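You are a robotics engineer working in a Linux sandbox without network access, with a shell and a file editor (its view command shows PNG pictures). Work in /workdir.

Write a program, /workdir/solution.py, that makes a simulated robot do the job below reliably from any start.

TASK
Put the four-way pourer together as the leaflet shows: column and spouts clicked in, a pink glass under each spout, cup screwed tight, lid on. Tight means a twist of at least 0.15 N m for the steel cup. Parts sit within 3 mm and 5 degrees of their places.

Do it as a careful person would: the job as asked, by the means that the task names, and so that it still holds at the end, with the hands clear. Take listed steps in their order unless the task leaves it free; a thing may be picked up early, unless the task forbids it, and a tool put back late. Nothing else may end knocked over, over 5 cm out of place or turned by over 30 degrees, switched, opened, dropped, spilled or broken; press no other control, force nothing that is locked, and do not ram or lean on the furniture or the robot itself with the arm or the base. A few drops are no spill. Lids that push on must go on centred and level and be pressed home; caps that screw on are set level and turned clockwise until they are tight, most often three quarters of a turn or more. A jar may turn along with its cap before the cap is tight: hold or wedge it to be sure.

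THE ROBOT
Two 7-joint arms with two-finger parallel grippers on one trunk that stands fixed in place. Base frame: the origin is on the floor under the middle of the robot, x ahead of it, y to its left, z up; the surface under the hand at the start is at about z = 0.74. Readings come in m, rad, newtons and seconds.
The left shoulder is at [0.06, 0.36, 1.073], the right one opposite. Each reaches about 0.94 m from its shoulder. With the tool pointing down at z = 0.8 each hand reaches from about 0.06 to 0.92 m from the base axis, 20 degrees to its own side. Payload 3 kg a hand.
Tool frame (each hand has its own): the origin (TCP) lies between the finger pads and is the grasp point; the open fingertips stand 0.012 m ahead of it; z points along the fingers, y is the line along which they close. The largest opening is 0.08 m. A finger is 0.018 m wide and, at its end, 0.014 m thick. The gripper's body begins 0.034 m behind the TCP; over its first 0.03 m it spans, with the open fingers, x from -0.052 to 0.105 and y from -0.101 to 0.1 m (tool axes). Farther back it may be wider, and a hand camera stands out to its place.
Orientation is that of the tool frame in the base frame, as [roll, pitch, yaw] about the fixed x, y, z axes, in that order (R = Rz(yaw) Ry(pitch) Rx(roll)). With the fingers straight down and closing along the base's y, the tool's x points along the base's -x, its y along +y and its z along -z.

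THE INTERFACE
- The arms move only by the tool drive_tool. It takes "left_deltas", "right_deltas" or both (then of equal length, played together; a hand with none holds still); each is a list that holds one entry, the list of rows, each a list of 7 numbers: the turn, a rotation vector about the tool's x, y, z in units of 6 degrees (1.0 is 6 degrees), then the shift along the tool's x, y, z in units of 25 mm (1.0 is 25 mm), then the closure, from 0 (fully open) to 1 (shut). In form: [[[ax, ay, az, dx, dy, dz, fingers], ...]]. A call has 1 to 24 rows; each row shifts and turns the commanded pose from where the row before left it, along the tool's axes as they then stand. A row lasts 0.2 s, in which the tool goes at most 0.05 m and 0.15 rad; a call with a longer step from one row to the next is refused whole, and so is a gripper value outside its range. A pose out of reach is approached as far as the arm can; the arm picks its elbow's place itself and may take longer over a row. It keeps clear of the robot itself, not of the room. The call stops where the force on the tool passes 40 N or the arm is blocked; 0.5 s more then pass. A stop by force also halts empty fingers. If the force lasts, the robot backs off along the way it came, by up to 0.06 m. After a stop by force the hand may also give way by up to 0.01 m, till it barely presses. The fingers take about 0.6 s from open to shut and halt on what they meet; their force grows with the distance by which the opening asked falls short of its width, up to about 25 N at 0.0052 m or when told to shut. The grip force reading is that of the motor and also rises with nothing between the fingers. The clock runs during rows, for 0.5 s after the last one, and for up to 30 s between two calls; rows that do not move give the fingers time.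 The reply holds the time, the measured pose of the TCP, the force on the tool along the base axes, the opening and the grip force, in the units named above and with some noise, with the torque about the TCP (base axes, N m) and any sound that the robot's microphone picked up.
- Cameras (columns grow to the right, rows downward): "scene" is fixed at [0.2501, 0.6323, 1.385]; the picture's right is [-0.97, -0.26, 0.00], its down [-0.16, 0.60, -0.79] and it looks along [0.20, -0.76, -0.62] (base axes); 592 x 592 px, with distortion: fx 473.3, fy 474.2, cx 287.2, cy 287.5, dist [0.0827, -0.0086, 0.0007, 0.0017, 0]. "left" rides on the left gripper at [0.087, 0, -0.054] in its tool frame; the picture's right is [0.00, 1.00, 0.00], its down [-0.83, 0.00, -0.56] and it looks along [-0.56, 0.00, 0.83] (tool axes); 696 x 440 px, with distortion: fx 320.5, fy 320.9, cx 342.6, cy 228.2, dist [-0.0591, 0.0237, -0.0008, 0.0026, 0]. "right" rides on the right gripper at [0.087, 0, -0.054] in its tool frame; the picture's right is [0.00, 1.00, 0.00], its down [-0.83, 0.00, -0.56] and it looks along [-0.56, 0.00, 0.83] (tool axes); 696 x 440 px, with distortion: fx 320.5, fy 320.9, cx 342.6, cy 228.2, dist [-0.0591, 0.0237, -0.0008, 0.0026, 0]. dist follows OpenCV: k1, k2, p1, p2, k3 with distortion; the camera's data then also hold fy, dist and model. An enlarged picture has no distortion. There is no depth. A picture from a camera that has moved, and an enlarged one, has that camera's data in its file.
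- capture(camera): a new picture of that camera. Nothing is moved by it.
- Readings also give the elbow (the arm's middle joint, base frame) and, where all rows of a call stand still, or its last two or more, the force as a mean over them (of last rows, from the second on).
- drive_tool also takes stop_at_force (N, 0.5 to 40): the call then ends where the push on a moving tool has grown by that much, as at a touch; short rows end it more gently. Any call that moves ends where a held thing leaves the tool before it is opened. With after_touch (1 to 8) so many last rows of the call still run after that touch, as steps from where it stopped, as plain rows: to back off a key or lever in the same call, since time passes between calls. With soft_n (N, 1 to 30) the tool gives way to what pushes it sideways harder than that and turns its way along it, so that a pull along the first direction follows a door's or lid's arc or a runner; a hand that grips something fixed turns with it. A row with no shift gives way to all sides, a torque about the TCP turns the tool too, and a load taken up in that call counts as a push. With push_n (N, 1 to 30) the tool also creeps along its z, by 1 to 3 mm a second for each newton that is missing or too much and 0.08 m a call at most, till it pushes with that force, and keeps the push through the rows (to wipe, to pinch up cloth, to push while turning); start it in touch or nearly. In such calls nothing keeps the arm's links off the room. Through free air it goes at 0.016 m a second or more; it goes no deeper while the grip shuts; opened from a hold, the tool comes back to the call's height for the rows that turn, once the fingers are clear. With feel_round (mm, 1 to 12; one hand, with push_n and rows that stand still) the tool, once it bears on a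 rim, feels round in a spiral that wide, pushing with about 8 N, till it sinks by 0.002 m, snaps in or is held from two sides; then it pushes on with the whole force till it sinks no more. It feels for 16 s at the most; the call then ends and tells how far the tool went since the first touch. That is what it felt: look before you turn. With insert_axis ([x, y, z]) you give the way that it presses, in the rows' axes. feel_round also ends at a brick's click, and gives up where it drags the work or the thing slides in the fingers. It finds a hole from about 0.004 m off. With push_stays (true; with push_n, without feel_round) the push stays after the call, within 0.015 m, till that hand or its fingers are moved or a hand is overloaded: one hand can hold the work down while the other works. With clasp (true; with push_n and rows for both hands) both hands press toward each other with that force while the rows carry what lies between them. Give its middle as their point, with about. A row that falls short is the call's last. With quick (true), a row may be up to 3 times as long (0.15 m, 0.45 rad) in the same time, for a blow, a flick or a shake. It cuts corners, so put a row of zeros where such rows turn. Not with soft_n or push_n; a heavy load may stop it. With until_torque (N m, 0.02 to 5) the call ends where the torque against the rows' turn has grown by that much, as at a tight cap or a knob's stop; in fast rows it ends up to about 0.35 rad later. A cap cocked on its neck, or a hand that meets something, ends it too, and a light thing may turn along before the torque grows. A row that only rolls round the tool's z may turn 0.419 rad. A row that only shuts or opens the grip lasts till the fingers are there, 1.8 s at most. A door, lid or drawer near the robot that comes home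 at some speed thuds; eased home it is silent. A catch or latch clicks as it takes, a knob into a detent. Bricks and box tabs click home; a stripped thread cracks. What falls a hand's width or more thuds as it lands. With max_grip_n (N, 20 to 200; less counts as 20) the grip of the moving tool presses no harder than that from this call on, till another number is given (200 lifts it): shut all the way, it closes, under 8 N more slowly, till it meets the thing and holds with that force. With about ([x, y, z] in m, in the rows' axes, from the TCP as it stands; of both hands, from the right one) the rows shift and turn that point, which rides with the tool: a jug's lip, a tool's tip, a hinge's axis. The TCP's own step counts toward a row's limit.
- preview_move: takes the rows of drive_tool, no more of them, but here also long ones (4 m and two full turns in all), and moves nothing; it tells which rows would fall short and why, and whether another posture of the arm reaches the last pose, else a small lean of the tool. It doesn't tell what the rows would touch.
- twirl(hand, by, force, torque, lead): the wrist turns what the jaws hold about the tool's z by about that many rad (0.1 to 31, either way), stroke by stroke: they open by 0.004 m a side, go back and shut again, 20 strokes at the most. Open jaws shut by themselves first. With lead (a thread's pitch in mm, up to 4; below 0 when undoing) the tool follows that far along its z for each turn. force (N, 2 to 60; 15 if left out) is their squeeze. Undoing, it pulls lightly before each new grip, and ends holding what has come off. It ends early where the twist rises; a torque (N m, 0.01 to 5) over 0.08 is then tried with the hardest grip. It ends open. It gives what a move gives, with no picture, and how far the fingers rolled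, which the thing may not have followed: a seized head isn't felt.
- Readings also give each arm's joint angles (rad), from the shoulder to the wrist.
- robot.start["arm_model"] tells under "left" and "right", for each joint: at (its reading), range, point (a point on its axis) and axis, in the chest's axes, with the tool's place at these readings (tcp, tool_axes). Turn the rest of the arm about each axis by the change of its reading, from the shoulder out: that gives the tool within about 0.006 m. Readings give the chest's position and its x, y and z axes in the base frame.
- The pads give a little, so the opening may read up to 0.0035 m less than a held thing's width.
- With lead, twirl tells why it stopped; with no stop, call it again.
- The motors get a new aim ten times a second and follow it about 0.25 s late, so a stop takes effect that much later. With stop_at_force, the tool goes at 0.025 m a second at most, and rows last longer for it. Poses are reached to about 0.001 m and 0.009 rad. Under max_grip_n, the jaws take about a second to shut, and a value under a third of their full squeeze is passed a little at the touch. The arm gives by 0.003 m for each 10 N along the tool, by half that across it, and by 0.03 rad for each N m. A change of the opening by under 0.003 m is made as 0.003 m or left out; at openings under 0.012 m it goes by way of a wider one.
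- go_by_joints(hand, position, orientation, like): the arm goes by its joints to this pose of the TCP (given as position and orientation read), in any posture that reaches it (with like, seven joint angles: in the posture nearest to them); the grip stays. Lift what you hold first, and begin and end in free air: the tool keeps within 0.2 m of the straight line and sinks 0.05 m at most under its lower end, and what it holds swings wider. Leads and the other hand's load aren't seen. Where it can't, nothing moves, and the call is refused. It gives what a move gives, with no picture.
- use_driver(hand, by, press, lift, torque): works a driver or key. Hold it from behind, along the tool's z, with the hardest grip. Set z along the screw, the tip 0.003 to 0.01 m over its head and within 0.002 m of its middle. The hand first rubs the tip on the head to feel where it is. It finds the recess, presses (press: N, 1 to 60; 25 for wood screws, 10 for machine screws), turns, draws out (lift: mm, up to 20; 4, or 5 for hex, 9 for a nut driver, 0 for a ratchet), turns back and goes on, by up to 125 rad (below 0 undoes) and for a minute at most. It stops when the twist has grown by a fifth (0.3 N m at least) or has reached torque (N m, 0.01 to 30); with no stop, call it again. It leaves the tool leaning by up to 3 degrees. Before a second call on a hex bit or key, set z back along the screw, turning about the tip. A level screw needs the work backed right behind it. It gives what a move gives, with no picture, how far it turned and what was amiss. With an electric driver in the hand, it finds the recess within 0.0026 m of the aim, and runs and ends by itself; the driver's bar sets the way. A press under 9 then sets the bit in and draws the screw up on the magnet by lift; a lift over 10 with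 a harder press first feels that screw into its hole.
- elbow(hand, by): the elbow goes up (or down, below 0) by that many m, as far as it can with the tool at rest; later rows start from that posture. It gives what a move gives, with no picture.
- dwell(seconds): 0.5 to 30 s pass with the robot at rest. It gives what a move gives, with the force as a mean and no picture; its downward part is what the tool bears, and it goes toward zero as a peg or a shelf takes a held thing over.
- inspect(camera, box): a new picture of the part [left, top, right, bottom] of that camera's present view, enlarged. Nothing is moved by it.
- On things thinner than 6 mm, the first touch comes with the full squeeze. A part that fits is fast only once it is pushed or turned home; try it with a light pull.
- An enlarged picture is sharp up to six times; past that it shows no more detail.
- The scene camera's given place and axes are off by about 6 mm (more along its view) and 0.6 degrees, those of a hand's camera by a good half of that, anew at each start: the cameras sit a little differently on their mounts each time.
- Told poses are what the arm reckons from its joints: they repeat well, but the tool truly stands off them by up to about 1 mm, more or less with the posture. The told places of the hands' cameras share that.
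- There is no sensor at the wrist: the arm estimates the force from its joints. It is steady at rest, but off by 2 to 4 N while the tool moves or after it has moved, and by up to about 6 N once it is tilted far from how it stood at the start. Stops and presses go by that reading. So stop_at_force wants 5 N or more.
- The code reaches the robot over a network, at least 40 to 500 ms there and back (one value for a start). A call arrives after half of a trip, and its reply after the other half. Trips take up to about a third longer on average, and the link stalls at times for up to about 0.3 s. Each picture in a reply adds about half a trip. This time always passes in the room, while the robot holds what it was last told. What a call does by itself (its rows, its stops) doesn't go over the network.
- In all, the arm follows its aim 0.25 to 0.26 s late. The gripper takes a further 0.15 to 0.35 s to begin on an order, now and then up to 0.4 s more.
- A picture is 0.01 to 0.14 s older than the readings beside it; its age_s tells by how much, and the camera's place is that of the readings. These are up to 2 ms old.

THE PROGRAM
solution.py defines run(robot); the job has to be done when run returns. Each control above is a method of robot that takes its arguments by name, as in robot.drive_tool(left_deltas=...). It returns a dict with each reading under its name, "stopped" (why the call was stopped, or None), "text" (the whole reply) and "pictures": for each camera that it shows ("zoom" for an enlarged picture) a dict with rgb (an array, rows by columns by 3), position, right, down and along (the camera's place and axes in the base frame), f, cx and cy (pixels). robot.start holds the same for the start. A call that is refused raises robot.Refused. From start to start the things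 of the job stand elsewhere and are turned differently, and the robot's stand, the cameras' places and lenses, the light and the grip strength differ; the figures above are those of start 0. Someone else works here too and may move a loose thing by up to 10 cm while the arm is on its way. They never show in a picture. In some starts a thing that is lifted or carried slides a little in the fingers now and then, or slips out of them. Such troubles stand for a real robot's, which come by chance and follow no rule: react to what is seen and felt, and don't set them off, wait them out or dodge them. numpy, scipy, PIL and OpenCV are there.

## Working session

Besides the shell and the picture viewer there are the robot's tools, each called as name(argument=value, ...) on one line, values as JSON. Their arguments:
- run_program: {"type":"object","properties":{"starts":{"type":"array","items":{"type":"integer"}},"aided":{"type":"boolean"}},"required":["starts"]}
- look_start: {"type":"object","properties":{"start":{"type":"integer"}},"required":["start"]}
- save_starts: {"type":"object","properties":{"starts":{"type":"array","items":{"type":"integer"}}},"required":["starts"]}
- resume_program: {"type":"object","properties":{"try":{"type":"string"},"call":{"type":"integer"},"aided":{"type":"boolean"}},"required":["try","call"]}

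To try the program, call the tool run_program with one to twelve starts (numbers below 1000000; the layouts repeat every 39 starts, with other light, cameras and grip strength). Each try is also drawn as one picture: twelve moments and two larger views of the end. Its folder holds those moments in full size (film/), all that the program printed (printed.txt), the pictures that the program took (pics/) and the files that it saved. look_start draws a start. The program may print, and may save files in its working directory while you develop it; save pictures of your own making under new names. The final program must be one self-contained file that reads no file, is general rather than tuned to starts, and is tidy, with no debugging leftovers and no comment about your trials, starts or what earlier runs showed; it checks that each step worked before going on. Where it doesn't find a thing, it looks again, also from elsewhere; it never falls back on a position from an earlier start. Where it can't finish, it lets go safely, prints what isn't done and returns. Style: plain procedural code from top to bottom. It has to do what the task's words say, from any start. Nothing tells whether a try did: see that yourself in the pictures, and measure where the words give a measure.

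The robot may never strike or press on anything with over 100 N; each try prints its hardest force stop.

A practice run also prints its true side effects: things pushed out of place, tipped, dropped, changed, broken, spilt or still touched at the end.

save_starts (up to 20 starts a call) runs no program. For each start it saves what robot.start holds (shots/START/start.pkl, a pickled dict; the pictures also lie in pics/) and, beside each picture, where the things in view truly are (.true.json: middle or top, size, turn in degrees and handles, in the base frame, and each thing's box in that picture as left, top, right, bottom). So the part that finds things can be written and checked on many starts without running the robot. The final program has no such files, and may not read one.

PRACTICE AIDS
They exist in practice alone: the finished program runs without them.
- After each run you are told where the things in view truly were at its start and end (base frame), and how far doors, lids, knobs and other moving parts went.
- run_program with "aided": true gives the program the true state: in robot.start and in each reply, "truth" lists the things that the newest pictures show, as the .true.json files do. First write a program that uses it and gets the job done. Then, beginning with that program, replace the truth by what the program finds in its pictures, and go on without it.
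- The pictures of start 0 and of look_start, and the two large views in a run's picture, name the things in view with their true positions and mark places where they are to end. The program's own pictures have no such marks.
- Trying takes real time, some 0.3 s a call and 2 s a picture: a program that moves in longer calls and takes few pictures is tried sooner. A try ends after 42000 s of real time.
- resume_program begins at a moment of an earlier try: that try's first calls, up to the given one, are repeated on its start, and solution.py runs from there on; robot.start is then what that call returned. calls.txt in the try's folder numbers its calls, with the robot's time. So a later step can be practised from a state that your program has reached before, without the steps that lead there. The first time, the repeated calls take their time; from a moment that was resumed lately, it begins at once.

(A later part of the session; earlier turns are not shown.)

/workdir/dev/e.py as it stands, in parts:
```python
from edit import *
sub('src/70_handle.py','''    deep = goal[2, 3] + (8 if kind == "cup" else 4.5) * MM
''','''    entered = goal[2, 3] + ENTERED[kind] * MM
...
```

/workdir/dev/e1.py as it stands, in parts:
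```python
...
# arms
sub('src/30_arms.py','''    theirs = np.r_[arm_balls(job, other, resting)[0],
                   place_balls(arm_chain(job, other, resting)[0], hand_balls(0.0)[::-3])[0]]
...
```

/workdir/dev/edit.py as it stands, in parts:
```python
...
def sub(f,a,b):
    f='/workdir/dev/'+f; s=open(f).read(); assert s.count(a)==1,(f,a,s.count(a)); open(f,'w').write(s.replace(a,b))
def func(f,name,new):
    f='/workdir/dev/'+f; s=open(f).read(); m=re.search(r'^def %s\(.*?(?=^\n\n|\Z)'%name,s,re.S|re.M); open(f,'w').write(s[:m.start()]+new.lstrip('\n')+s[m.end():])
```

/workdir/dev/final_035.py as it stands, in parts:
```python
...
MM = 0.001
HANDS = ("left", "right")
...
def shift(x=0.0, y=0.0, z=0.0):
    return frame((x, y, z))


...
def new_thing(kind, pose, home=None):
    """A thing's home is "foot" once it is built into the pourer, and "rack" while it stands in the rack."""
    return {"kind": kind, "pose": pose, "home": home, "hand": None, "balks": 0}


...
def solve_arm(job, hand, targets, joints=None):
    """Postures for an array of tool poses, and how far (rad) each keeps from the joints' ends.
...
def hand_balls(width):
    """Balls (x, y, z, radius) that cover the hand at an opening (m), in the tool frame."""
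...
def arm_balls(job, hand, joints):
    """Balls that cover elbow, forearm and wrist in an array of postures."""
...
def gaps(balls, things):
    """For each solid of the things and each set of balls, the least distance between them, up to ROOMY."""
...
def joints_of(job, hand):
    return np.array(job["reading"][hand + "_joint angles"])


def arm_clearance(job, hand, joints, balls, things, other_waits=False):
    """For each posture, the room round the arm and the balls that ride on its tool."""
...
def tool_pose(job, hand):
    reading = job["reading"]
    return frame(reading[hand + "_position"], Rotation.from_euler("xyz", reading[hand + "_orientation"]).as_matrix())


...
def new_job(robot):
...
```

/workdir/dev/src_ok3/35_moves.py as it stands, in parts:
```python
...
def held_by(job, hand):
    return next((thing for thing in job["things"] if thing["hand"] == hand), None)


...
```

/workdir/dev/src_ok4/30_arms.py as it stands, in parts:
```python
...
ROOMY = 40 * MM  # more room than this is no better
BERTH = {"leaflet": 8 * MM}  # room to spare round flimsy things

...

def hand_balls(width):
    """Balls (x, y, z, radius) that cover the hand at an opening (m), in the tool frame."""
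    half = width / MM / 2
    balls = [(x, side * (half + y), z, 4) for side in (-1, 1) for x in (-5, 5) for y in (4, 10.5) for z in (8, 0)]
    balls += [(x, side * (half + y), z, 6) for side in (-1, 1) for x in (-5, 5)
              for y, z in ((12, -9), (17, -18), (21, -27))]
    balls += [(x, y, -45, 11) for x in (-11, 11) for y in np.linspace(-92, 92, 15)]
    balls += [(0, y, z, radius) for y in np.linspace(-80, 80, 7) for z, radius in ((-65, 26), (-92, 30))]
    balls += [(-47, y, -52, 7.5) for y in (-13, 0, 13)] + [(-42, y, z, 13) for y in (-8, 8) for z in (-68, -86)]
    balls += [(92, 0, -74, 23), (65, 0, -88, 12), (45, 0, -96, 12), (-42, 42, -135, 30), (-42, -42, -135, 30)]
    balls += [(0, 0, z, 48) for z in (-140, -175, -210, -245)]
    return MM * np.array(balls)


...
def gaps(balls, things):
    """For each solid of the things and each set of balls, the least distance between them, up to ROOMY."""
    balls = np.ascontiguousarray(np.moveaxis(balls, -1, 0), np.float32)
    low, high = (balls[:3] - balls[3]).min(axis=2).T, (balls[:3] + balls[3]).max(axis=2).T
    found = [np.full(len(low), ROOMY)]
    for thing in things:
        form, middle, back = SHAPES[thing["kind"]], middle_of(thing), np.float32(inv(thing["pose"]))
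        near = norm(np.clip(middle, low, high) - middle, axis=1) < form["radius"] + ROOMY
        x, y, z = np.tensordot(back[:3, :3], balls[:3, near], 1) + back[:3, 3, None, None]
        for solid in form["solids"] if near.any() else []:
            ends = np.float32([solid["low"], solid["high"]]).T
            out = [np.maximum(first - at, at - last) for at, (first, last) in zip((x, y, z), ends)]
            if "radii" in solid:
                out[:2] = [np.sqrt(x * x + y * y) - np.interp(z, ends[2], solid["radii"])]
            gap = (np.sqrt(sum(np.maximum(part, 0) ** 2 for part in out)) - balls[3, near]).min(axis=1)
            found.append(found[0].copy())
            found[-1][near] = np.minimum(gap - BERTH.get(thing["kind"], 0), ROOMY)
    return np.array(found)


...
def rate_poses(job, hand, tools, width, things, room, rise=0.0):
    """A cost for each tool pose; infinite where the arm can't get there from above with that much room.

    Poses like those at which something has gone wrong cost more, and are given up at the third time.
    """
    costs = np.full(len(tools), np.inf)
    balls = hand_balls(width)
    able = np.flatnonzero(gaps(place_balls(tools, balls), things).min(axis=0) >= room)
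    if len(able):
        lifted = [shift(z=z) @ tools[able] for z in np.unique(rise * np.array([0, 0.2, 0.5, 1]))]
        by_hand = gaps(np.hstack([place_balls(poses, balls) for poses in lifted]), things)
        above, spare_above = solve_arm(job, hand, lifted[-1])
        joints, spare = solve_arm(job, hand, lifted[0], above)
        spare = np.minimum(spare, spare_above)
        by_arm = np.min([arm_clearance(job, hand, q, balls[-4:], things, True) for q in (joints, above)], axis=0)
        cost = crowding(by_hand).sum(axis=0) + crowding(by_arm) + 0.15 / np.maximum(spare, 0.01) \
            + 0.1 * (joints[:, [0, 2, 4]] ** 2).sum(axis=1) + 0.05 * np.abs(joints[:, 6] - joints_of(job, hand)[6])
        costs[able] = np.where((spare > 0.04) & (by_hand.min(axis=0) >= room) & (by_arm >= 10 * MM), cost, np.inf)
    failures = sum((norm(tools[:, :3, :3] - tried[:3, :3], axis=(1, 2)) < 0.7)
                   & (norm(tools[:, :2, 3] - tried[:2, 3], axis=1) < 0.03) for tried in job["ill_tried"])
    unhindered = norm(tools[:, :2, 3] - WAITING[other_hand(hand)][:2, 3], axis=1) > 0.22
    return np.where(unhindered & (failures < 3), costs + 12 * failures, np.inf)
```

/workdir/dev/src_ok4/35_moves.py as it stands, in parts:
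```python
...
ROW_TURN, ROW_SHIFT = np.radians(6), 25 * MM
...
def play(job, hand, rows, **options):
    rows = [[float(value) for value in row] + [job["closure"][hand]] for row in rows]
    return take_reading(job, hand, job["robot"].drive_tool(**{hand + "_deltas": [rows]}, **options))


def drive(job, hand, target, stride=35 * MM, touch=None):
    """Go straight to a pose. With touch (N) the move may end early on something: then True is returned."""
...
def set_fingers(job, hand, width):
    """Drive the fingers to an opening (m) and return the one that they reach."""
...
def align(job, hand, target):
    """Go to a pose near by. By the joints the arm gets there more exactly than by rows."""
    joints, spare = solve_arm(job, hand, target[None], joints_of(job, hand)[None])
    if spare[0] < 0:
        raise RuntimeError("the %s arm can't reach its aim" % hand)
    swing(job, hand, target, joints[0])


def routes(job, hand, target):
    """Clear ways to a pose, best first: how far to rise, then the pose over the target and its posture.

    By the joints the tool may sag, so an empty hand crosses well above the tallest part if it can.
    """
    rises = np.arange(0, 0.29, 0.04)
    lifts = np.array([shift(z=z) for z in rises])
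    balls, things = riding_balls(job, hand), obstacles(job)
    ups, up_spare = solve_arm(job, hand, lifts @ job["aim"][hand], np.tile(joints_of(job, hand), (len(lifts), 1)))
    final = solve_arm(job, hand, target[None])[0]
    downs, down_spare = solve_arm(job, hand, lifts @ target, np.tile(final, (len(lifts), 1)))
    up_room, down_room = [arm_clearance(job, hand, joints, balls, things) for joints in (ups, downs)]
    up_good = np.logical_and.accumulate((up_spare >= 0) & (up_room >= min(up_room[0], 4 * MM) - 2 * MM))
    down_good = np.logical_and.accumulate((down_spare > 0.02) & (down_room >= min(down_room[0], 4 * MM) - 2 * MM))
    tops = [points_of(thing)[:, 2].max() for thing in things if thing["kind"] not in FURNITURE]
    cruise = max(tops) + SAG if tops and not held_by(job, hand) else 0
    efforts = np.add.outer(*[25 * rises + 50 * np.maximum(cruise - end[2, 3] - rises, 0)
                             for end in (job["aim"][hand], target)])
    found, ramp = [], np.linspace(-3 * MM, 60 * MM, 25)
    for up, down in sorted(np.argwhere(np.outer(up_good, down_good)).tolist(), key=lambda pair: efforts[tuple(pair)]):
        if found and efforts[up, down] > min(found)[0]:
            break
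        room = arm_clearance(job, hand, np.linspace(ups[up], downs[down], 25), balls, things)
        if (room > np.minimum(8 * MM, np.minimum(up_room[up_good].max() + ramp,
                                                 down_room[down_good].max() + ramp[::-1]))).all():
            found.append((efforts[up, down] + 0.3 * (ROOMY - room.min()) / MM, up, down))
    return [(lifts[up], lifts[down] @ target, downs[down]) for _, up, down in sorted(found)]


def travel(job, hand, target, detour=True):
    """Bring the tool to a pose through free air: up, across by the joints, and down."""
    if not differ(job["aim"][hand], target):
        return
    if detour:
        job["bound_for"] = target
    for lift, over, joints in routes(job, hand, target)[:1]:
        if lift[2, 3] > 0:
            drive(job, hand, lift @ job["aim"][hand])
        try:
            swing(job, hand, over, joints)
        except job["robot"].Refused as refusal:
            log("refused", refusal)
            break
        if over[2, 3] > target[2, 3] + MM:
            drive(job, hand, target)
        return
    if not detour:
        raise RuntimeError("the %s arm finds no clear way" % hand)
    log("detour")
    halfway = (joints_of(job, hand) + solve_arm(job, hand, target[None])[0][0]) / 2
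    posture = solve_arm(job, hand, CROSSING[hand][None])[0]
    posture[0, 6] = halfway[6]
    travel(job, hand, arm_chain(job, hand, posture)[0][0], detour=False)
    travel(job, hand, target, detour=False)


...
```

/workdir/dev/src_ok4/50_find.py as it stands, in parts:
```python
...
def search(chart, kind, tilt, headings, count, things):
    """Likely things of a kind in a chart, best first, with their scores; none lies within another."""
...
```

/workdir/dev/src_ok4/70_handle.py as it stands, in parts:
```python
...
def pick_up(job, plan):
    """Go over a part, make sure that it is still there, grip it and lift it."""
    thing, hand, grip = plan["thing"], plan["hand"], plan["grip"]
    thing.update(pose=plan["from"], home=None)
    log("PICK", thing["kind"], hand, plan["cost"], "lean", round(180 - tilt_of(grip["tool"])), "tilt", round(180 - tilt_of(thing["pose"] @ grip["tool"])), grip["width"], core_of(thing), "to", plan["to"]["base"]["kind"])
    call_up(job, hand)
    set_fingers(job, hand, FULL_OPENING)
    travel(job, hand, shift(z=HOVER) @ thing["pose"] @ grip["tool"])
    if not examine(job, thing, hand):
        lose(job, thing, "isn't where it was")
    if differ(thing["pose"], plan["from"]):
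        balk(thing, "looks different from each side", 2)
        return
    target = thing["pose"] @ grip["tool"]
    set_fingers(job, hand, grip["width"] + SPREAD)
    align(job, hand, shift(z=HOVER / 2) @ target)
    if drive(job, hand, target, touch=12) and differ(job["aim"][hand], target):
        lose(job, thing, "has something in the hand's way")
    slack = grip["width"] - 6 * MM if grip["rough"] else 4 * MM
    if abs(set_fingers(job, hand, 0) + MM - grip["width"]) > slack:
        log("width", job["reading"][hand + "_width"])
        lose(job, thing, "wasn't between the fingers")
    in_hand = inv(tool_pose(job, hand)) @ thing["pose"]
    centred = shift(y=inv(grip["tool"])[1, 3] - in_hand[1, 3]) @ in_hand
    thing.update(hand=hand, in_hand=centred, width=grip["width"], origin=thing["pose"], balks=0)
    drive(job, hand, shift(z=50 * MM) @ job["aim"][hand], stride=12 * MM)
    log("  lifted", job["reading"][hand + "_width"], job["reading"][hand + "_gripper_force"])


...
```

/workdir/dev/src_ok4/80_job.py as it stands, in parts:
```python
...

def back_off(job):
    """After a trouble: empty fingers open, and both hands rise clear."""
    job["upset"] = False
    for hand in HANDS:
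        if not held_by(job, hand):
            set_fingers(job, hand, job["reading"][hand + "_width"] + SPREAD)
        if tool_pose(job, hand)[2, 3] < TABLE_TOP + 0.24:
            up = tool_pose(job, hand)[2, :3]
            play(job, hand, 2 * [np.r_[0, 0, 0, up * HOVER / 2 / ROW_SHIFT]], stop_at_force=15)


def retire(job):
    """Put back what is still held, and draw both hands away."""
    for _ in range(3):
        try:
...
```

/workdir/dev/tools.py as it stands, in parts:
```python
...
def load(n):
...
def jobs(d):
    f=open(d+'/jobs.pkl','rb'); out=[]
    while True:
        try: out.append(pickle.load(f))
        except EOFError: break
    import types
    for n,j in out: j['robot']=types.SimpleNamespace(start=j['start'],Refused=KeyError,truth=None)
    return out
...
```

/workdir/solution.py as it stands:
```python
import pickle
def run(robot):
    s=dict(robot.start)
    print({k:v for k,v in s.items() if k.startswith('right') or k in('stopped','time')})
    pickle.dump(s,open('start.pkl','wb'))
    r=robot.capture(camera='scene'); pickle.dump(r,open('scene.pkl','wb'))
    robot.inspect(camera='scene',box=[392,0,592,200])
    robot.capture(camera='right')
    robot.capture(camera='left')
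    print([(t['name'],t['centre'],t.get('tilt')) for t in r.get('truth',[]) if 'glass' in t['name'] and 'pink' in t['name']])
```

```bash
cd /workdir/dev && cp final_035.py ../solution.py && export OMP_NUM_THREADS=1 && cat > t41.py <<'E'
exec(open('final_035.py').read())
import pickle,glob
np.set_printoptions(precision=2,suppress=True,linewidth=200)
rows=[]
for d in sorted(glob.glob('../runs/02[3-9]_*')+glob.glob('../runs/03[0-46]_*')):
    try: f=open(d+'/rec.pkl','rb')
    except: continue
    prev=None;i=-1
    while True:
        try: n,kw,r=pickle.load(f)
        except EOFError: break
        i+=1
        if 'arm_model' in r: rng={h:np.array(r['arm_model'][h]['range']) for h in HANDS}
        if 'left_joint angles' not in r: continue
        if prev and n in('drive_tool','go_by_joints'):
            h=kw.get('hand') or ('left' if 'left_deltas' in kw else 'right')
            a,b=np.array(prev[h+'_joint angles']),np.array(r[h+'_joint angles'])
            sp=np.minimum(np.minimum(a,b)-rng[h][:,0],rng[h][:,1]-np.maximum(a,b))
            ref=np.array(kw['like']) if 'like' in kw else a
            rows.append((d[8:],i,n,h,abs((b-ref)[0]-(b-ref)[2])/2,sp,a,b,np.array(r[h+'_position'])))
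        prev=r
print(rng)
pickle.dump(rows,open('/tmp/rows.pkl','wb'))
D=[r for r in rows if r[2]=='drive_tool']; print(len(D))
for r in sorted(D,key=lambda r:-r[4])[:16]: print(r[0],r[1],r[3],'%.2f'%r[4],'j',r[5].argmin(),'%.2f'%r[5].min(),r[6],r[7],r[8])
for j in range(7):
    for lo,hi in((-1,.06),(.06,.1),(.1,.15),(.15,.2),(.2,.3)):
        v=[r[4] for r in D if lo<r[5][j]<=hi]
        if v: print('joint',j,(lo,hi),len(v),'max swing %.2f'%max(v),'med %.3f'%np.median(v))
E
python t41.py
```

```text
{'left': array([[-2.86,  2.86],
       [-1.73,  1.73],
       [-2.86,  2.86],
       [ 0.1 ,  3.04],
       [-2.86,  2.86],
       [-0.58,  3.12],
       [-3.65,  2.08]]), 'right': array([[-2.86,  2.86],
       [-1.73,  1.73],
       [-2.86,  2.86],
       [ 0.1 ,  3.04],
       [-2.86,  2.86],
       [-0.58,  3.12],
       [-3.65,  2.08]])}
16506
032_start57 150 right 1.26 j 5 0.17 [ 0.3   0.51  0.3   2.56 -0.18 -0.41 -0.25] [-0.97  0.27  1.54  2.6  -0.57  0.05  0.08] [ 0.45 -0.02  0.97]
025_start18 124 right 1.23 j 5 0.16 [ 0.24  0.53  0.4   2.57 -0.04 -0.42 -0.39] [-1.01  0.23  1.61  2.63 -0.36  0.02 -0.07] [ 0.45 -0.02  0.97]
032_start57 142 right 0.87 j 5 0.19 [-0.6   0.22  1.18  2.62 -0.42 -0.07 -0.02] [ 0.28  0.48  0.33  2.57 -0.19 -0.39 -0.24] [ 0.45 -0.02  0.82]
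033_start91 130 left 0.86 j 5 0.18 [ 1.49  0.19 -0.71  2.52  0.61 -0.05 -0.31] [ 0.63  0.5   0.15  2.46  0.51 -0.39 -0.3 ] [0.49 0.03 0.82]
032_start40 236 left 0.76 j 5 0.17 [-0.81  0.15  0.86  2.59 -0.37 -0.07  0.1 ] [-0.05  0.48  0.11  2.53 -0.2  -0.41 -0.04] [0.59 0.29 0.82]
034_start107 90 right 0.60 j 5 0.30 [-0.57  0.3   1.21  2.56 -0.09  0.01 -0.5 ] [ 0.02  0.56  0.59  2.49 -0.1  -0.28 -0.57] [ 0.47 -0.01  0.82]
032_start40 244 left 0.60 j 5 0.16 [-0.03  0.5   0.1   2.52 -0.19 -0.42 -0.05] [-0.65  0.17  0.67  2.59 -0.43 -0.1   0.15] [0.59 0.29 0.93]
030_start37 180 right 0.57 j 5 0.31 [ 1.58  0.34 -0.78  2.38  0.45  0.03 -0.  ] [ 1.03  0.58 -0.19  2.31  0.48 -0.26 -0.05] [0.51 0.03 0.81]
029_start33 152 left 0.35 j 5 0.50 [ 0.32  0.7   0.65  2.24  0.14 -0.08 -0.96] [-0.01  0.21  1.02  2.26  0.4   0.35 -0.98] [ 0.38 -0.15  1.01]
032_start42 498 right 0.34 j 3 0.12 [ 0.45  0.27  0.03  2.85 -0.5   0.02  1.03] [ 0.16  0.04  0.42  2.92 -0.1   0.18  0.73] [ 0.33 -0.17  0.82]
029_start33 265 right 0.33 j 3 0.24 [ 0.25  0.36  0.12  2.73 -0.52  0.06 -1.22] [-0.05  0.13  0.49  2.8  -0.21  0.23 -1.46] [ 0.39 -0.18  0.82]
033_start80 163 right 0.33 j 3 0.18 [ 0.43  0.34  0.06  2.78 -0.57  0.03  1.07] [ 0.13  0.13  0.42  2.85 -0.29  0.17  0.84] [ 0.34 -0.15  0.81]
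025_start18 116 right 0.32 j 5 0.20 [-0.12  0.26  0.75  2.62 -0.16 -0.18 -0.25] [ 0.21  0.5   0.43  2.57 -0.04 -0.38 -0.38] [ 0.46 -0.02  0.82]
033_start86 232 right 0.31 j 3 0.32 [ 0.75  0.27  0.11  2.69 -0.15 -0.08 -0.05] [ 0.48 -0.14  0.47  2.71  0.28  0.3  -0.35] [ 0.34 -0.    0.94]
029_start33 222 right 0.30 j 3 0.24 [ 0.29  0.36  0.09  2.71 -0.64  0.09 -0.99] [ 0.02  0.13  0.43  2.79 -0.31  0.24 -1.25] [ 0.38 -0.18  0.82]
023_start10 224 right 0.30 j 6 0.19 [ 0.02  0.14  0.81  2.6  -0.24  0.45 -3.46] [ 0.29  0.41  0.47  2.53 -0.64  0.3  -3.16] [ 0.34 -0.02  0.78]
joint 1 (0.2, 0.3) 3 max swing 0.02 med 0.014
joint 3 (-1, 0.06) 1 max swing 0.15 med 0.152
joint 3 (0.06, 0.1) 31 max swing 0.17 med 0.011
joint 3 (0.1, 0.15) 47 max swing 0.34 med 0.004
joint 3 (0.15, 0.2) 248 max swing 0.33 med 0.000
joint 3 (0.2, 0.3) 547 max swing 0.33 med 0.000
joint 4 (0.2, 0.3) 16 max swing 0.15 med 0.002
joint 5 (-1, 0.06) 3 max swing 0.02 med 0.013
joint 5 (0.06, 0.1) 12 max swing 0.06 med 0.027
joint 5 (0.15, 0.2) 22 max swing 1.26 med 0.059
joint 5 (0.2, 0.3) 18 max swing 0.60 med 0.018
joint 6 (0.06, 0.1) 5 max swing 0.13 med 0.026
joint 6 (0.1, 0.15) 6 max swing 0.08 med 0.016
joint 6 (0.15, 0.2) 24 max swing 0.30 med 0.010
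joint 6 (0.2, 0.3) 73 max swing 0.12 med 0.007
```

```bash
cd /workdir/dev && export OMP_NUM_THREADS=1 && cat edit.py && cat > t42.py <<'E'
exec(open('final_035.py').read())
import pickle,types
np.set_printoptions(precision=3,suppress=True,linewidth=200)
s=pickle.load(open('../runs/037_start205/start.pkl','rb'))
s0=pickle.load(open('../runs/036_start205/rec.pkl','rb'))[2]
job=new_job(types.SimpleNamespace(start=s0)); job['reading']=s
T=tool_pose(job,'right'); tab=[new_thing('table',shift(0.633,-0.19,0.74))]
f=open('../runs/036_start205/jobs.pkl','rb')
pickle.load(f); j=pickle.load(f); j=j[1] if isinstance(j,tuple) else j
tab=j['things'][:1]; print(tab[0]['pose'][:3,3])
for z in range(0,70,10):
    q,sp=solve_arm(job,'right',(shift(z=z*MM)@T)[None],joints_of(job,'right')[None])
    print(z,q[0],sp,arm_clearance(job,'right',q,hand_balls(.07),tab))
q=np.array([[-1.857, 0.229, 1.438, 2.934, 1.876, 0.417, 0.047]]); print(arm_clearance(job,'right',q,hand_balls(.07),tab), gaps(arm_balls(job,'right',q),tab).min(), arm_balls(job,'right',q))
E
python t42.py
```

```text
import re
def sub(f,a,b):
    f='/workdir/dev/'+f; s=open(f).read(); assert s.count(a)==1,(f,a,s.count(a)); open(f,'w').write(s.replace(a,b))
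def func(f,name,new):
    f='/workdir/dev/'+f; s=open(f).read(); m=re.search(r'^def %s\(.*?(?=^\n\n|\Z)'%name,s,re.S|re.M); open(f,'w').write(s[:m.start()]+new.lstrip('\n')+s[m.end():])Traceback (most recent call last):
  File "/workdir/dev/t42.py", line 6, in <module>
    job=new_job(types.SimpleNamespace(start=s0)); job['reading']=s
  File "<string>", line 1598, in new_job
  File "<string>", line 612, in make_view
KeyError: 'rgb'
```

```bash
cd /workdir/dev && export OMP_NUM_THREADS=1 && cat devhead.py devtail.py | head -100; sed -i "s/^job=new_job/s0['pictures']=pickle.load(open('..\/shots\/0\/start.pkl','rb'))['pictures']\njob=new_job/" t42.py; python t42.py
```

```text
import sys,time,pickle
np.set_printoptions(precision=2,suppress=True,linewidth=220)
_LOG={}
def log(*a):
    if 'f' not in _LOG: _LOG['f']=open('log.txt','w',buffering=1)
    r=_LOG.get('robot')
    print('[%d %.0f]'%((r.n,r.t) if r else (0,0)),*[round(float(x),3) if isinstance(x,(float,np.floating)) else x for x in a],file=_LOG['f'])
def st(a,b):
    s=step_between(a,b); return np.r_[np.degrees(s[:3]),s[3:]*1000]
_KNOWN=('time','left_','right_','chest','left joints','right joints','taken')
class Rec:
    def __init__(s,robot):
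        s._r=robot; s.start=robot.start; s.Refused=robot.Refused; s.n=0; s.t=0; s.truth=None; _LOG['robot']=s
        s.f=open('rec.pkl','wb'); s._put('start',{},robot.start)
    def _put(s,name,kw,r):
        r=dict(r); r['pictures']={k:{a:b for a,b in v.items() if a!='rgb'} for k,v in r.get('pictures',{}).items()}
        pickle.dump((name,kw,r),s.f); s.f.flush(); s.t=r.get('time',s.t); s.truth=r.get('truth',s.truth)
        x=[l for l in r['text'].split('\n') if l and not l.startswith(_KNOWN) and 'so far' not in l]
        if x and name!='inspect': log('   >',name,' | '.join(x))
    def __getattr__(s,name):
        def f(**kw):
            s.n+=1
            r=getattr(s._r,name)(**kw); s._put(name,kw,r); return r
        return f
def true_things(s):
    sys.path.insert(0,'/workdir/dev'); from lay import truth
    T=truth(s%39); out=[]
    add=lambda k,p,**kw: out.append(dict(kind=k,pose=p,hand=None,lost=False,seat=None,**kw))
    c=[t for t in T if t['name']=='square column'][0]['centre']
    add('table',shift(c[0]+.19,c[1]-.27,.74)); add('rack',shift(c[0]-.03,c[1],.74))
    L=[t for t in T if t['name']=='pourer leaflet'] or [dict(centre=[c[0]+.393,c[1]-.09],yaw=-90)]
    add('leaflet',shift(*L[0]['centre'][:2],.743)@turn('z',L[0]['yaw']+90)@shift(-.0965)@turn('y',-62))
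    for t in T:
        k={'pourer foot':'foot','red cross piece':'cross','pink shot glass':'glass','red lid':'lid','square column':'column','spout':'spout','steel cup':'cup'}.get(t['name'])
        if k: add(k,shift(*t['centre'])@turn('z',t['yaw'])@turn('y',t['tilt'])@shift(z=-t['size'][2]/2))
    return out
def one(job,k): return [t for t in job['things'] if t['kind']==k][0]
NAMES={'foot':'pourer foot','cross':'red cross piece','glass':'pink shot glass','lid':'red lid','column':'square column','spout':'spout','cup':'steel cup'}
def told(job,thing,pose):
    m=apply(pose,SHAPES[thing['kind']]['middle']); c=[t for t in job['robot'].truth or [] if t['name']==NAMES.get(thing['kind'])]
    if not c: return ''
    t=min(c,key=lambda t:norm(t['centre']-m)); return 'ERR %s tilt %d/%d'%(np.round((m-t['centre'])*1000,1),round(tilt_of(pose)),t['tilt'])
def checkpoint(job):
    r=job['robot']
    if RESUME and not _LOG.get('resumed'):
        _LOG['resumed']=1; f=open('/workdir/runs/%s/jobs.pkl'%RESUME[0],'rb')
        while True:
            n,j=pickle.load(f)
            if n==RESUME[1]: break
        for k in ('arm_model',): r.start.setdefault(k,j['start'][k])
        j.pop('start'); job.update(j); job['reading']=r.start
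        for t in job['things']: t.setdefault('balks',0)
        if isinstance(job['ill_tried'],dict): job['ill_tried']=[]; job['bound_for']=np.eye(4)
        on_resume(job)
        for v in job['optics'].values(): v['rgb']=np.zeros((440,696,3))
    if 'j' not in _LOG: _LOG['j']=open('jobs.pkl','wb')
    j={k:v for k,v in job.items() if k not in('robot','optics')}; j['start']={'arm_model':r.start['arm_model'],'chest axes':r.start['chest axes'],'chest position':r.start['chest position']}
    j['optics']={h:{k:x for k,x in v.items() if k not in('rgb','tensor')} for h,v in job['optics'].items()}
    pickle.dump((r.n,j),_LOG['j']); _LOG['j'].flush(); return '--- cpu %.0f'%time.process_time()
RESUME=None
def on_resume(job): pass
_run=run
def run(robot):
    if RESUME: robot.start['pictures']=pickle.load(open('/workdir/shots/0/start.pkl','rb'))['pictures']; robot.start.setdefault('arm_model',pickle.load(open('/workdir/runs/%s/jobs.pkl'%RESUME[0],'rb'))[1]['start']['arm_model'])
    _run(Rec(robot))
[ 0.632 -0.132  0.741]
0 [-0.129  0.039 -0.239  2.952  1.903  0.676  0.158] [0.085] [0.028]
10 [-0.127 -0.014 -0.238  2.97   1.868  0.654  0.204] [0.067] [0.025]
20 [-0.125 -0.068 -0.237  2.987  1.829  0.632  0.254] [0.05] [0.019]
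30 [-0.123 -0.122 -0.235  3.004  1.786  0.611  0.308] [0.032] [0.013]
40 [-0.121 -0.178 -0.235  3.022  1.738  0.59   0.367] [0.015] [0.007]
50 [-0.119 -0.235 -0.234  3.037  1.686  0.572  0.43 ] [-1.] [0.003]
60 [-0.118 -0.293 -0.233  3.037  1.628  0.554  0.5  ] [-1.] [0.003]
[0.011] 0.021403729915618896 [[[ 0.135 -0.418  1.389  0.065]
  [ 0.095 -0.506  1.367  0.065]
  [ 0.285 -0.448  1.024  0.06 ]
  [ 0.339 -0.5    1.031  0.06 ]
  [ 0.317 -0.516  1.128  0.045]
  [ 0.249 -0.488  1.218  0.065]
  [ 0.209 -0.487  1.312  0.065]]]
```

```bash
cd /workdir/dev && export OMP_NUM_THREADS=1 && python - <<'E'
from edit import *
sub('src/30_arms.py','BERTH = {"leaflet": 8 * MM}  # room to spare round flimsy things','BERTH = {"leaflet": 8 * MM, "glass": 3 * MM, "spare": 3 * MM}  # room to spare round loose things that tip easily')
sub('src/30_arms.py','''        for solid in form["solids"] if near.any() else []:
''','''        berth = 0 if thing["home"] else BERTH.get(thing["kind"], 0)
        for solid in form["solids"] if near.any() else []:
''')
sub('src/30_arms.py','np.minimum(gap - BERTH.get(thing["kind"], 0), ROOMY)','np.minimum(gap - berth, ROOMY)')
sub('src/30_arms.py','[0, 0.2, 0.5, 1]','[0, 0.2, 0.45, 0.7, 1]')
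sub('src/70_handle.py','align(job, hand, shift(z=HOVER / 2) @ target)','align(job, hand, shift(z=HOVER) @ target)')
func('src/80_job.py','back_off','''
def back_off(job):
    """After a trouble: empty fingers open, and both hands rise clear, as far as their joints allow."""
    job["upset"] = False
    rises = np.linspace(0, HOVER, 5)
    for hand in HANDS:
        if not held_by(job, hand):
            set_fingers(job, hand, job["reading"][hand + "_width"] + SPREAD)
        tool = tool_pose(job, hand)
        if tool[2, 3] < TABLE_TOP + 0.24:
            _, spare = solve_rises(job, hand, tool, joints_of(job, hand), rises)
            rise = rises[spare >= min(spare[0] / 2, 0.03)].max(initial=0)
            play(job, hand, 2 * [np.r_[0, 0, 0, tool[2, :3] * rise / 2 / ROW_SHIFT]], stop_at_force=15)
''')
sub('src/30_arms.py','''def hand_balls(width):''','''def solve_rises(job, hand, pose, joints, rises):
    """Like solve_arm(), for the poses so far straight above one at which the arm has the given joints."""
    return solve_arm(job, hand, np.array([shift(z=z) @ pose for z in rises]), np.tile(joints, (len(rises), 1)))


def hand_balls(width):''')
sub('src/35_moves.py','''    lifts = np.array([shift(z=z) for z in rises])
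''','')
sub('src/35_moves.py','''    ups, up_spare = solve_arm(job, hand, lifts @ job["aim"][hand], np.tile(joints_of(job, hand), (len(lifts), 1)))
    final = solve_arm(job, hand, target[None])[0]
    downs, down_spare = solve_arm(job, hand, lifts @ target, np.tile(final, (len(lifts), 1)))
''','''    ups, up_spare = solve_rises(job, hand, job["aim"][hand], joints_of(job, hand), rises)
    downs, down_spare = solve_rises(job, hand, target, solve_arm(job, hand, target[None])[0], rises)
''')
sub('src/35_moves.py','[(lifts[up], lifts[down] @ target, downs[down]) for','[(rises[up], shift(z=rises[down]) @ target, downs[down]) for')
sub('src/35_moves.py','''    for lift, over, joints in routes(job, hand, target)[:1]:
        if lift[2, 3] > 0:
            drive(job, hand, lift @ job["aim"][hand])''','''    for rise, over, joints in routes(job, hand, target)[:1]:
        if rise:
            drive(job, hand, shift(z=rise) @ job["aim"][hand])''')
E
cat t20.py; cat t32.py; cat tweak_drop.py; grep -n 'cpu' ../runs/036_start205/log.txt | head -12
```

```text
# planning on true layouts with a kinematic fake
exec(open('tools.py').read()); exec(open('devhead.py').read())
from fake import Fake
import sys,traceback
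def fake_stock(job):
    raise SystemError
def fake_survey(job):
    T=true_things(S); rng=np.random.default_rng(SEED*100+S)
    T=sorted(T,key=lambda t:(['table','leaflet','foot','rack']+list(WANTED)).index(t['kind']))
    T=[new_thing(t['kind'],t['pose']) for t in T]
    for t in T:
        if t['kind']=='column' or t['kind']=='spout' and tilt_of(t['pose'])<20: t['home']='rack'
        elif t['kind'] in('spout','cup'):
            m=middle_of(t); best=None
            for k in range(30):
                p=shift(m[0],m[1],.74)@turn('z',rng.uniform(0,360))@resting(t['kind'],tilt_of(t['pose']))
                pts=np.vstack([apply(p,hull_of(s)) for s in SHAPES[t['kind']]['solids']]); g=gaps(np.c_[pts,np.zeros(len(pts))][None],[o for o in T[1:] if o is not t and o['kind']!='leaflet']).min()
                if best is None or g>best[0]: best=(g,p)
                if g>0: break
            t['pose']=best[1]
    for i in range(4):
        for j in range(3): T.append(new_thing('spare',T[0]['pose']@shift(.172+.062*j,-.355+.062*i)))
    for k in WANTED: WANTED[k]=len(of_kind(T,k))
    job['things']=T; job['surveyed']=True
survey=fake_survey; take_stock=fake_stock
fit=lambda form,guess,*a,**k:(guess,.9); look=lambda *a:dict(screens=[],camera=np.eye(4)); press=lambda job,*a,**k:job.update(snapped=True); screw_tight=lambda *a:True
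_pick=pick_up
def pick_up(job,plan):
    job['robot'].grab=plan['grip']['width']-.001; OUT.append('%s%s>%s%d%s'%(plan['thing']['kind'][:2],plan['hand'][0].upper(),plan['to']['base']['kind'][:2],plan['cost'],'R'*plan['grip']['rough'])); _pick(job,plan)
SEED=int(sys.argv[1])
for S in eval(sys.argv[2]):
    os.makedirs(f'/tmp/f{SEED}/start{S}',exist_ok=True); os.chdir(f'/tmp/f{SEED}/start{S}'); _LOG.clear(); OUT=[]; t0=time.time(); F=Fake(S,globals())
    import io,contextlib; b=io.StringIO()
    try:
        with contextlib.redirect_stdout(b): run(F)
    except SystemError: pass
    print(S,'%.0fs'%(time.time()-t0),F.n,len(OUT),' '.join(o for o in OUT if len(sys.argv)>3 or not re.match(r'((gl.>fo|co.>fo|sp.>cr|cu.>cr|li.>cu|cr.>co|cu.>ta)\d|sp.>ra(\d|1[0-3])|sp.>ta(1\d|2[0-5]))$',o)),b.getvalue().replace('The pourer is done.','').strip(),flush=True)
# planning after a part has fallen at random, from the states of real runs
exec(open('tools.py').read()); exec(open('devhead.py').read()); log=lambda *a:None
seed=int(sys.argv[1]); N=int(sys.argv[2]); R={}; ims=[]
JJ=[j for run in [(23,s) for s in (6,8,11,13,14,15)]+[(21,2),(21,4),(21,5)] for n,j in jobs(rundir(run)) if any(t['hand'] for t in j['things'])]
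import copy
for k in [k for k in range(N) if len(sys.argv)<4 or k%15 in eval(sys.argv[3])]:
    rng=np.random.default_rng(seed*1000+k); kind,tilt,_=RESTS[k%len(RESTS)]
    c=[j for j in JJ if any(t['hand'] and t['kind']==kind for t in j['things'])]; job=copy.deepcopy(c[rng.integers(len(c))])
    job['ill_tried']=[]
    for t in job['things']: t['balks']=0
    t=[t for t in job['things'] if t['hand']][0]; a=t['pose'][:3,3].copy(); b=the(job,'foot')['pose'][:3,3]; t['hand']=None; T=the(job,'table')
    while True:
        p=a+rng.uniform()*(b-a)+rng.normal(size=3)*.08; t['pose']=shift(p[0],p[1],T['pose'][2,3])@turn('z',rng.uniform(0,360))@resting(kind,tilt)
        pts=np.r_[points_of(t),[middle_of(t)]]+[0,0,MM]
        if (np.abs(apply(inv(T['pose']),pts)[:,:2])<[.35,.45]).all() and gaps(np.c_[pts,np.zeros(len(pts))][None],obstacles(job,t)).min()>0: break
    im=top(job,[middle_of(t)],330); o=[]; t0=time.time()
    for i in range(6):
        plan=plan_move(job,t) or (plan_aside(job,t) if tilt_of(t['pose'])>20 else None)
        if not plan: break
        t.update(pose=plan['to']['pose'],home=plan['to']['home']); o.append(int(plan['cost']))
        if kind=='lid' and 70<tilt_of(t['pose'])<85: t['pose']=shift(*t['pose'][:2,3],T['pose'][2,3])
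        if kind=='spout' and 105<tilt_of(t['pose'])<120: t['pose']=shift(*middle_of(t)[:2],T['pose'][2,3])@turn('z',heading_of(t['pose'][:,2]))@resting(kind,91)
        if t['home']=='foot' or (still_to_do(job)+[None])[0]!=kind and tilt_of(t['pose'])<20: break
    ok=t['home']=='foot' or (still_to_do(job)+[None])[0]!=kind and tilt_of(t['pose'])<20
    R.setdefault((kind,tilt),[]).append('%s%d/%ds'%('' if ok else 'FAIL',len(o),time.time()-t0))
    if not ok: ims.append(cv2.putText(im,'%d %s %d'%(k,kind,tilt),(5,20),0,.6,(0,0,0)))
for k in R: print(*k,*R[k])
if ims: grid(ims,4,'/workdir/dev/m%d.png'%seed)
# test harness: lets go of a carried part on the way, to exercise the recovery
_swing=swing; _pick=pick_up; DROP={'p':{'glass':.25,'spout':.1,'cup':.25,'column':.3,'cross':.3,'lid':.4},'left':3}
def pick_up(job,plan):
    rng=DROP.setdefault('rng',np.random.default_rng(int(abs(job['robot'].start['left_position'][0])*1e4)+int(job['robot'].start['pictures']['left']['f']*100)))
    _pick(job,plan); DROP['now']=bool(plan['thing']['hand']) and DROP['left']>0 and rng.uniform()<DROP['p'][plan['thing']['kind']]
def swing(job,hand,target,joints):
    t=held_by(job,hand)
    if t and DROP.pop('now',0):
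        DROP['left']-=1; f=DROP['rng'].uniform(.1,.8); q=joints_of(job,hand); q1=q+f*(joints-q); p=arm_chain(job,hand,q1[None])[0][0]
        _swing(job,hand,p,q1); d=(target[:3,3]-p[:3,3])*[1,1,0]; d=unit(d)*min(.015,norm(d)/5)@p[:3,:3]/.025
        log('DROP',t['kind'],middle_of(t)); job['closure'][hand]=0.0; t['hand']=None
        play(job,hand,[np.r_[0,0,0,d]]*5); set_fingers(job,hand,0)
        log('DROPPED',[(x['centre'],x['tilt']) for x in job['robot'].truth or [] if x['name']==NAMES[t['kind']] and all(norm(middle_of(o)-x['centre'])>.008 for o in obstacles(job,t))])
        lose(job,t,'was dropped for a test')
    _swing(job,hand,target,joints)
1:[0 0] --- cpu 1
52:[87 181] --- cpu 26
62:[107 217] --- cpu 29
69:[123 252] --- cpu 31
76:[133 268] --- cpu 32
86:[152 301] --- cpu 34
93:[165 334] --- cpu 39
121:[204 425] --- cpu 65
150:[241 524] --- cpu 97
176:[274 604] --- cpu 129
206:[319 726] --- cpu 169
228:[344 779] --- cpu 182
```

```bash
cd /workdir/dev; diff -r src_ok4 src | grep -c '^[<>]'; cd ../runs/036_start205/pics; python - <<'E'
import glob,json,numpy as np
from PIL import Image
P=np.array([0.59,0.052,0.761]); ims=[]
for f in sorted(glob.glob('*.json'),key=lambda f:int(f.split('_')[0])):
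    n=int(f.split('_')[0]); j=json.load(open(f))
    if 100<n<175 and 'zoom' not in f:
        d=P-j['position']; z=d@j['along']; u=j['cx']+j['f']*(d@j['right'])/z; v=j['cy']+j['f']*(d@j['down'])/z
        if 0<u<696 and 0<v<440: ims.append(Image.open(f[:-4]+'png').crop((u-80,v-80,u+80,v+80)).resize((320,320),Image.BICUBIC)); print(f,end=' ')
W=Image.new('RGB',(320*4,320))
for i,m in enumerate(ims[:4]): W.paste(m,(320*i,0))
W.save('/tmp/m36.png')
E
```

```text
39
```

View /tmp/m36.png

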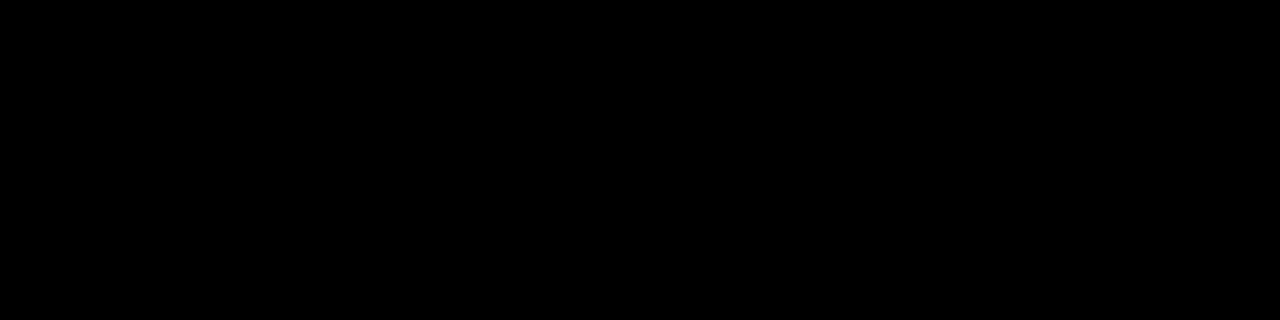

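```bash
cd /workdir/runs/036_start205/pics; ls *.png | sort -n | tr '\n' ' ' | cut -c1-900; python - <<'E'
import glob,json,numpy as np
from PIL import Image
P=np.array([0.59,0.052,0.761]); ims=[]
for f in sorted(glob.glob('*.json'),key=lambda f:int(f.split('_')[0])):
    n=int(f.split('_')[0]); j=json.load(open(f))
    if 100<n and 'zoom' not in f and 'position' in j:
        d=P-j['position']; z=d@j['along']; u=j['cx']+j['f']*(d@j['right'])/z; v=j['cy']+j['f']*(d@j['down'])/z
        if 0<u<696 and 0<v<440: ims.append(Image.open(f[:-4]+'png').crop((u-80,v-80,u+80,v+80)).resize((320,320),Image.BICUBIC))
print(len(ims))
W=Image.new('RGB',(320*4,320))
for i,m in enumerate(ims[:4]): W.paste(m,(320*i,0))
W.save('/tmp/m36b.png')
E
```

```text
000_left.png 000_right.png 000_scene.png 003_left.png 006_left.png 010_right.png 012_right.png 015_zoom.png 017_zoom.png 020_zoom.png 022_zoom.png 025_zoom.png 029_zoom.png 032_zoom.png 035_zoom.png 037_zoom.png 040_zoom.png 043_left.png 045_left.png 049_right.png 052_right.png 054_right.png 057_right.png 061_zoom.png 063_zoom.png 067_zoom.png 070_zoom.png 074_zoom.png 076_zoom.png 079_zoom.png 081_zoom.png 086_zoom.png 089_zoom.png 100_right.png 101_zoom.png 116_zoom.png 127_left.png 128_zoom.png 134_zoom.png 141_zoom.png 151_right.png 152_zoom.png 157_right.png 158_zoom.png 163_zoom.png 169_zoom.png 178_right.png 179_zoom.png 184_zoom.png 191_zoom.png 206_left.png 208_left.png 210_left.png 212_left.png 216_right.png 218_right.png 221_zoom.png 224_zoom.png 227_zoom.png 229_zoom.png 231_zoom.png 234_zoom.png 236_zoom.png 238_zoom.png 240_zoom.png 243_zoom.png 247_right.png 250_left.png 2
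30
```

View /tmp/m36b.png

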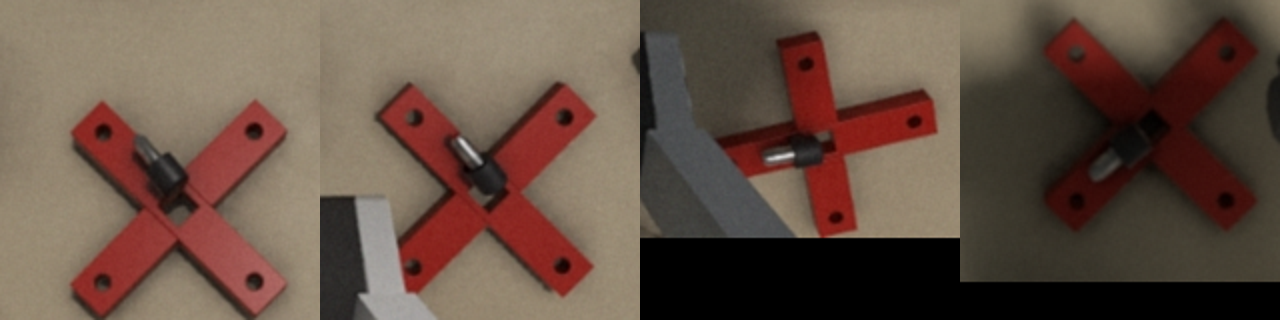

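```bash
cd /workdir/dev && python - <<'E'
import glob,re,numpy as np,collections
P=collections.defaultdict(list); X=collections.defaultdict(list)
for d in sorted(glob.glob('/workdir/runs/02[4-9]*_start*')+glob.glob('/workdir/runs/03*_start*')):
    try: L=open(d+'/log.txt').read().split('\n')
    except: continue
    sc=[]
    for l in L:
        m=re.search(r'search (\w+) (\d+) \[(.*)\]',l)
        if m: sc=sorted([int(x) for x in m[3].split(',') if x.strip()],reverse=True); k=(m[1],m[2]); continue
        if 'PICK' in l or 'cpu' in l or 'TROUBLE' in l: sc=[]
        m=re.search(r'(propped|examine) (\w+) .*\[([\d\. ]+)\] ERR \[(.*)\]',l)
        if m and sc:
            s=sc.pop(0); share=float(m[3].split()[0]); e=np.linalg.norm([float(x) for x in m[4].split()])
            P[(m[1],k,e<6)].append((s,int(share*100)))
for k in sorted(P):
    v=np.array(P[k]); 
    print(k,len(v),'score',np.percentile(v[:,0],[0,5,50,95,100]).astype(int),'share',np.percentile(v[:,1],[0,5,50,95,100]).astype(int), [tuple(x) for x in v.tolist() if (x[1]>40)!=k[2]][:12] if not(k[0]=='propped' and k[2]) else v.tolist())
E
```

```text
('examine', ('column', '0'), np.False_) 27 score [51 52 64 80 87] share [ 9 14 26 48 50] [(68, 43), (65, 44), (82, 48), (87, 44), (68, 50), (69, 48)]
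('examine', ('column', '90'), np.False_) 32 score [50 51 60 77 90] share [ 0 19 29 38 39] []
('examine', ('cross', '0'), np.True_) 123 score [ 95 102 120 135 142] share [80 82 85 88 89] []
('examine', ('cup', '0'), np.True_) 21 score [ 69  71 117 143 151] share [75 77 84 93 94] []
('examine', ('cup', '180'), np.False_) 1 score [52 52 52 52 52] share [41 41 41 41 41] [(52, 41)]
('examine', ('cup', '73'), np.False_) 27 score [50 50 57 92 96] share [12 12 16 19 22] []
('examine', ('cup', '73'), np.True_) 97 score [ 53  64  98 115 119] share [38 45 59 65 68] [(89, 39), (96, 38)]
('examine', ('cup', '90'), np.False_) 18 score [53 53 56 66 67] share [12 16 25 35 36] []
('examine', ('cup', '90'), np.True_) 1 score [55 55 55 55 55] share [25 25 25 25 25] [(55, 25)]
('examine', ('foot', '0'), np.True_) 2 score [ 67  68  86 104 106] share [48 49 59 69 71] []
('examine', ('glass', '180'), np.False_) 1 score [53 53 53 53 53] share [28 28 28 28 28] []
('examine', ('glass', '180'), np.True_) 1 score [58 58 58 58 58] share [26 26 26 26 26] [(58, 26)]
('examine', ('glass', '86'), np.True_) 15 score [ 68  69  93 103 107] share [55 58 65 75 75] []
('examine', ('lid', '0'), np.True_) 124 score [ 95 107 122 133 137] share [70 76 86 95 96] []
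('examine', ('rack', '0'), np.True_) 63 score [ 75 103 117 127 131] share [75 81 89 94 95] []
('examine', ('spout', '180'), np.False_) 74 score [50 50 54 63 70] share [ 0  0 18 26 30] []
('examine', ('spout', '180'), np.True_) 16 score [102 103 118 128 130] share [87 87 91 94 95] []
('examine', ('spout', '91'), np.False_) 144 score [50 52 61 77 85] share [ 0  0 23 45 75] [(51, 55), (77, 45), (69, 42), (79, 44), (56, 48), (66, 46), (53, 50), (61, 41), (64, 42), (71, 46), (56, 45), (80, 74)]
('examine', ('spout', '91'), np.True_) 374 score [ 58  67  94 111 124] share [27 60 68 75 79] [(62, 27), (63, 28), (58, 35)]
('propped', ('spout', '91'), np.False_) 86 score [50 51 59 70 77] share [ 0 20 35 56 77] [(66, 77), (64, 46), (71, 42), (55, 49), (51, 46), (52, 44), (55, 71), (54, 43), (68, 50), (51, 56), (63, 56), (75, 66)]
('propped', ('spout', '91'), np.True_) 3 score [ 73  75  99 100 101] share [54 54 61 65 66] [[101, 66], [73, 54], [99, 61]]
```

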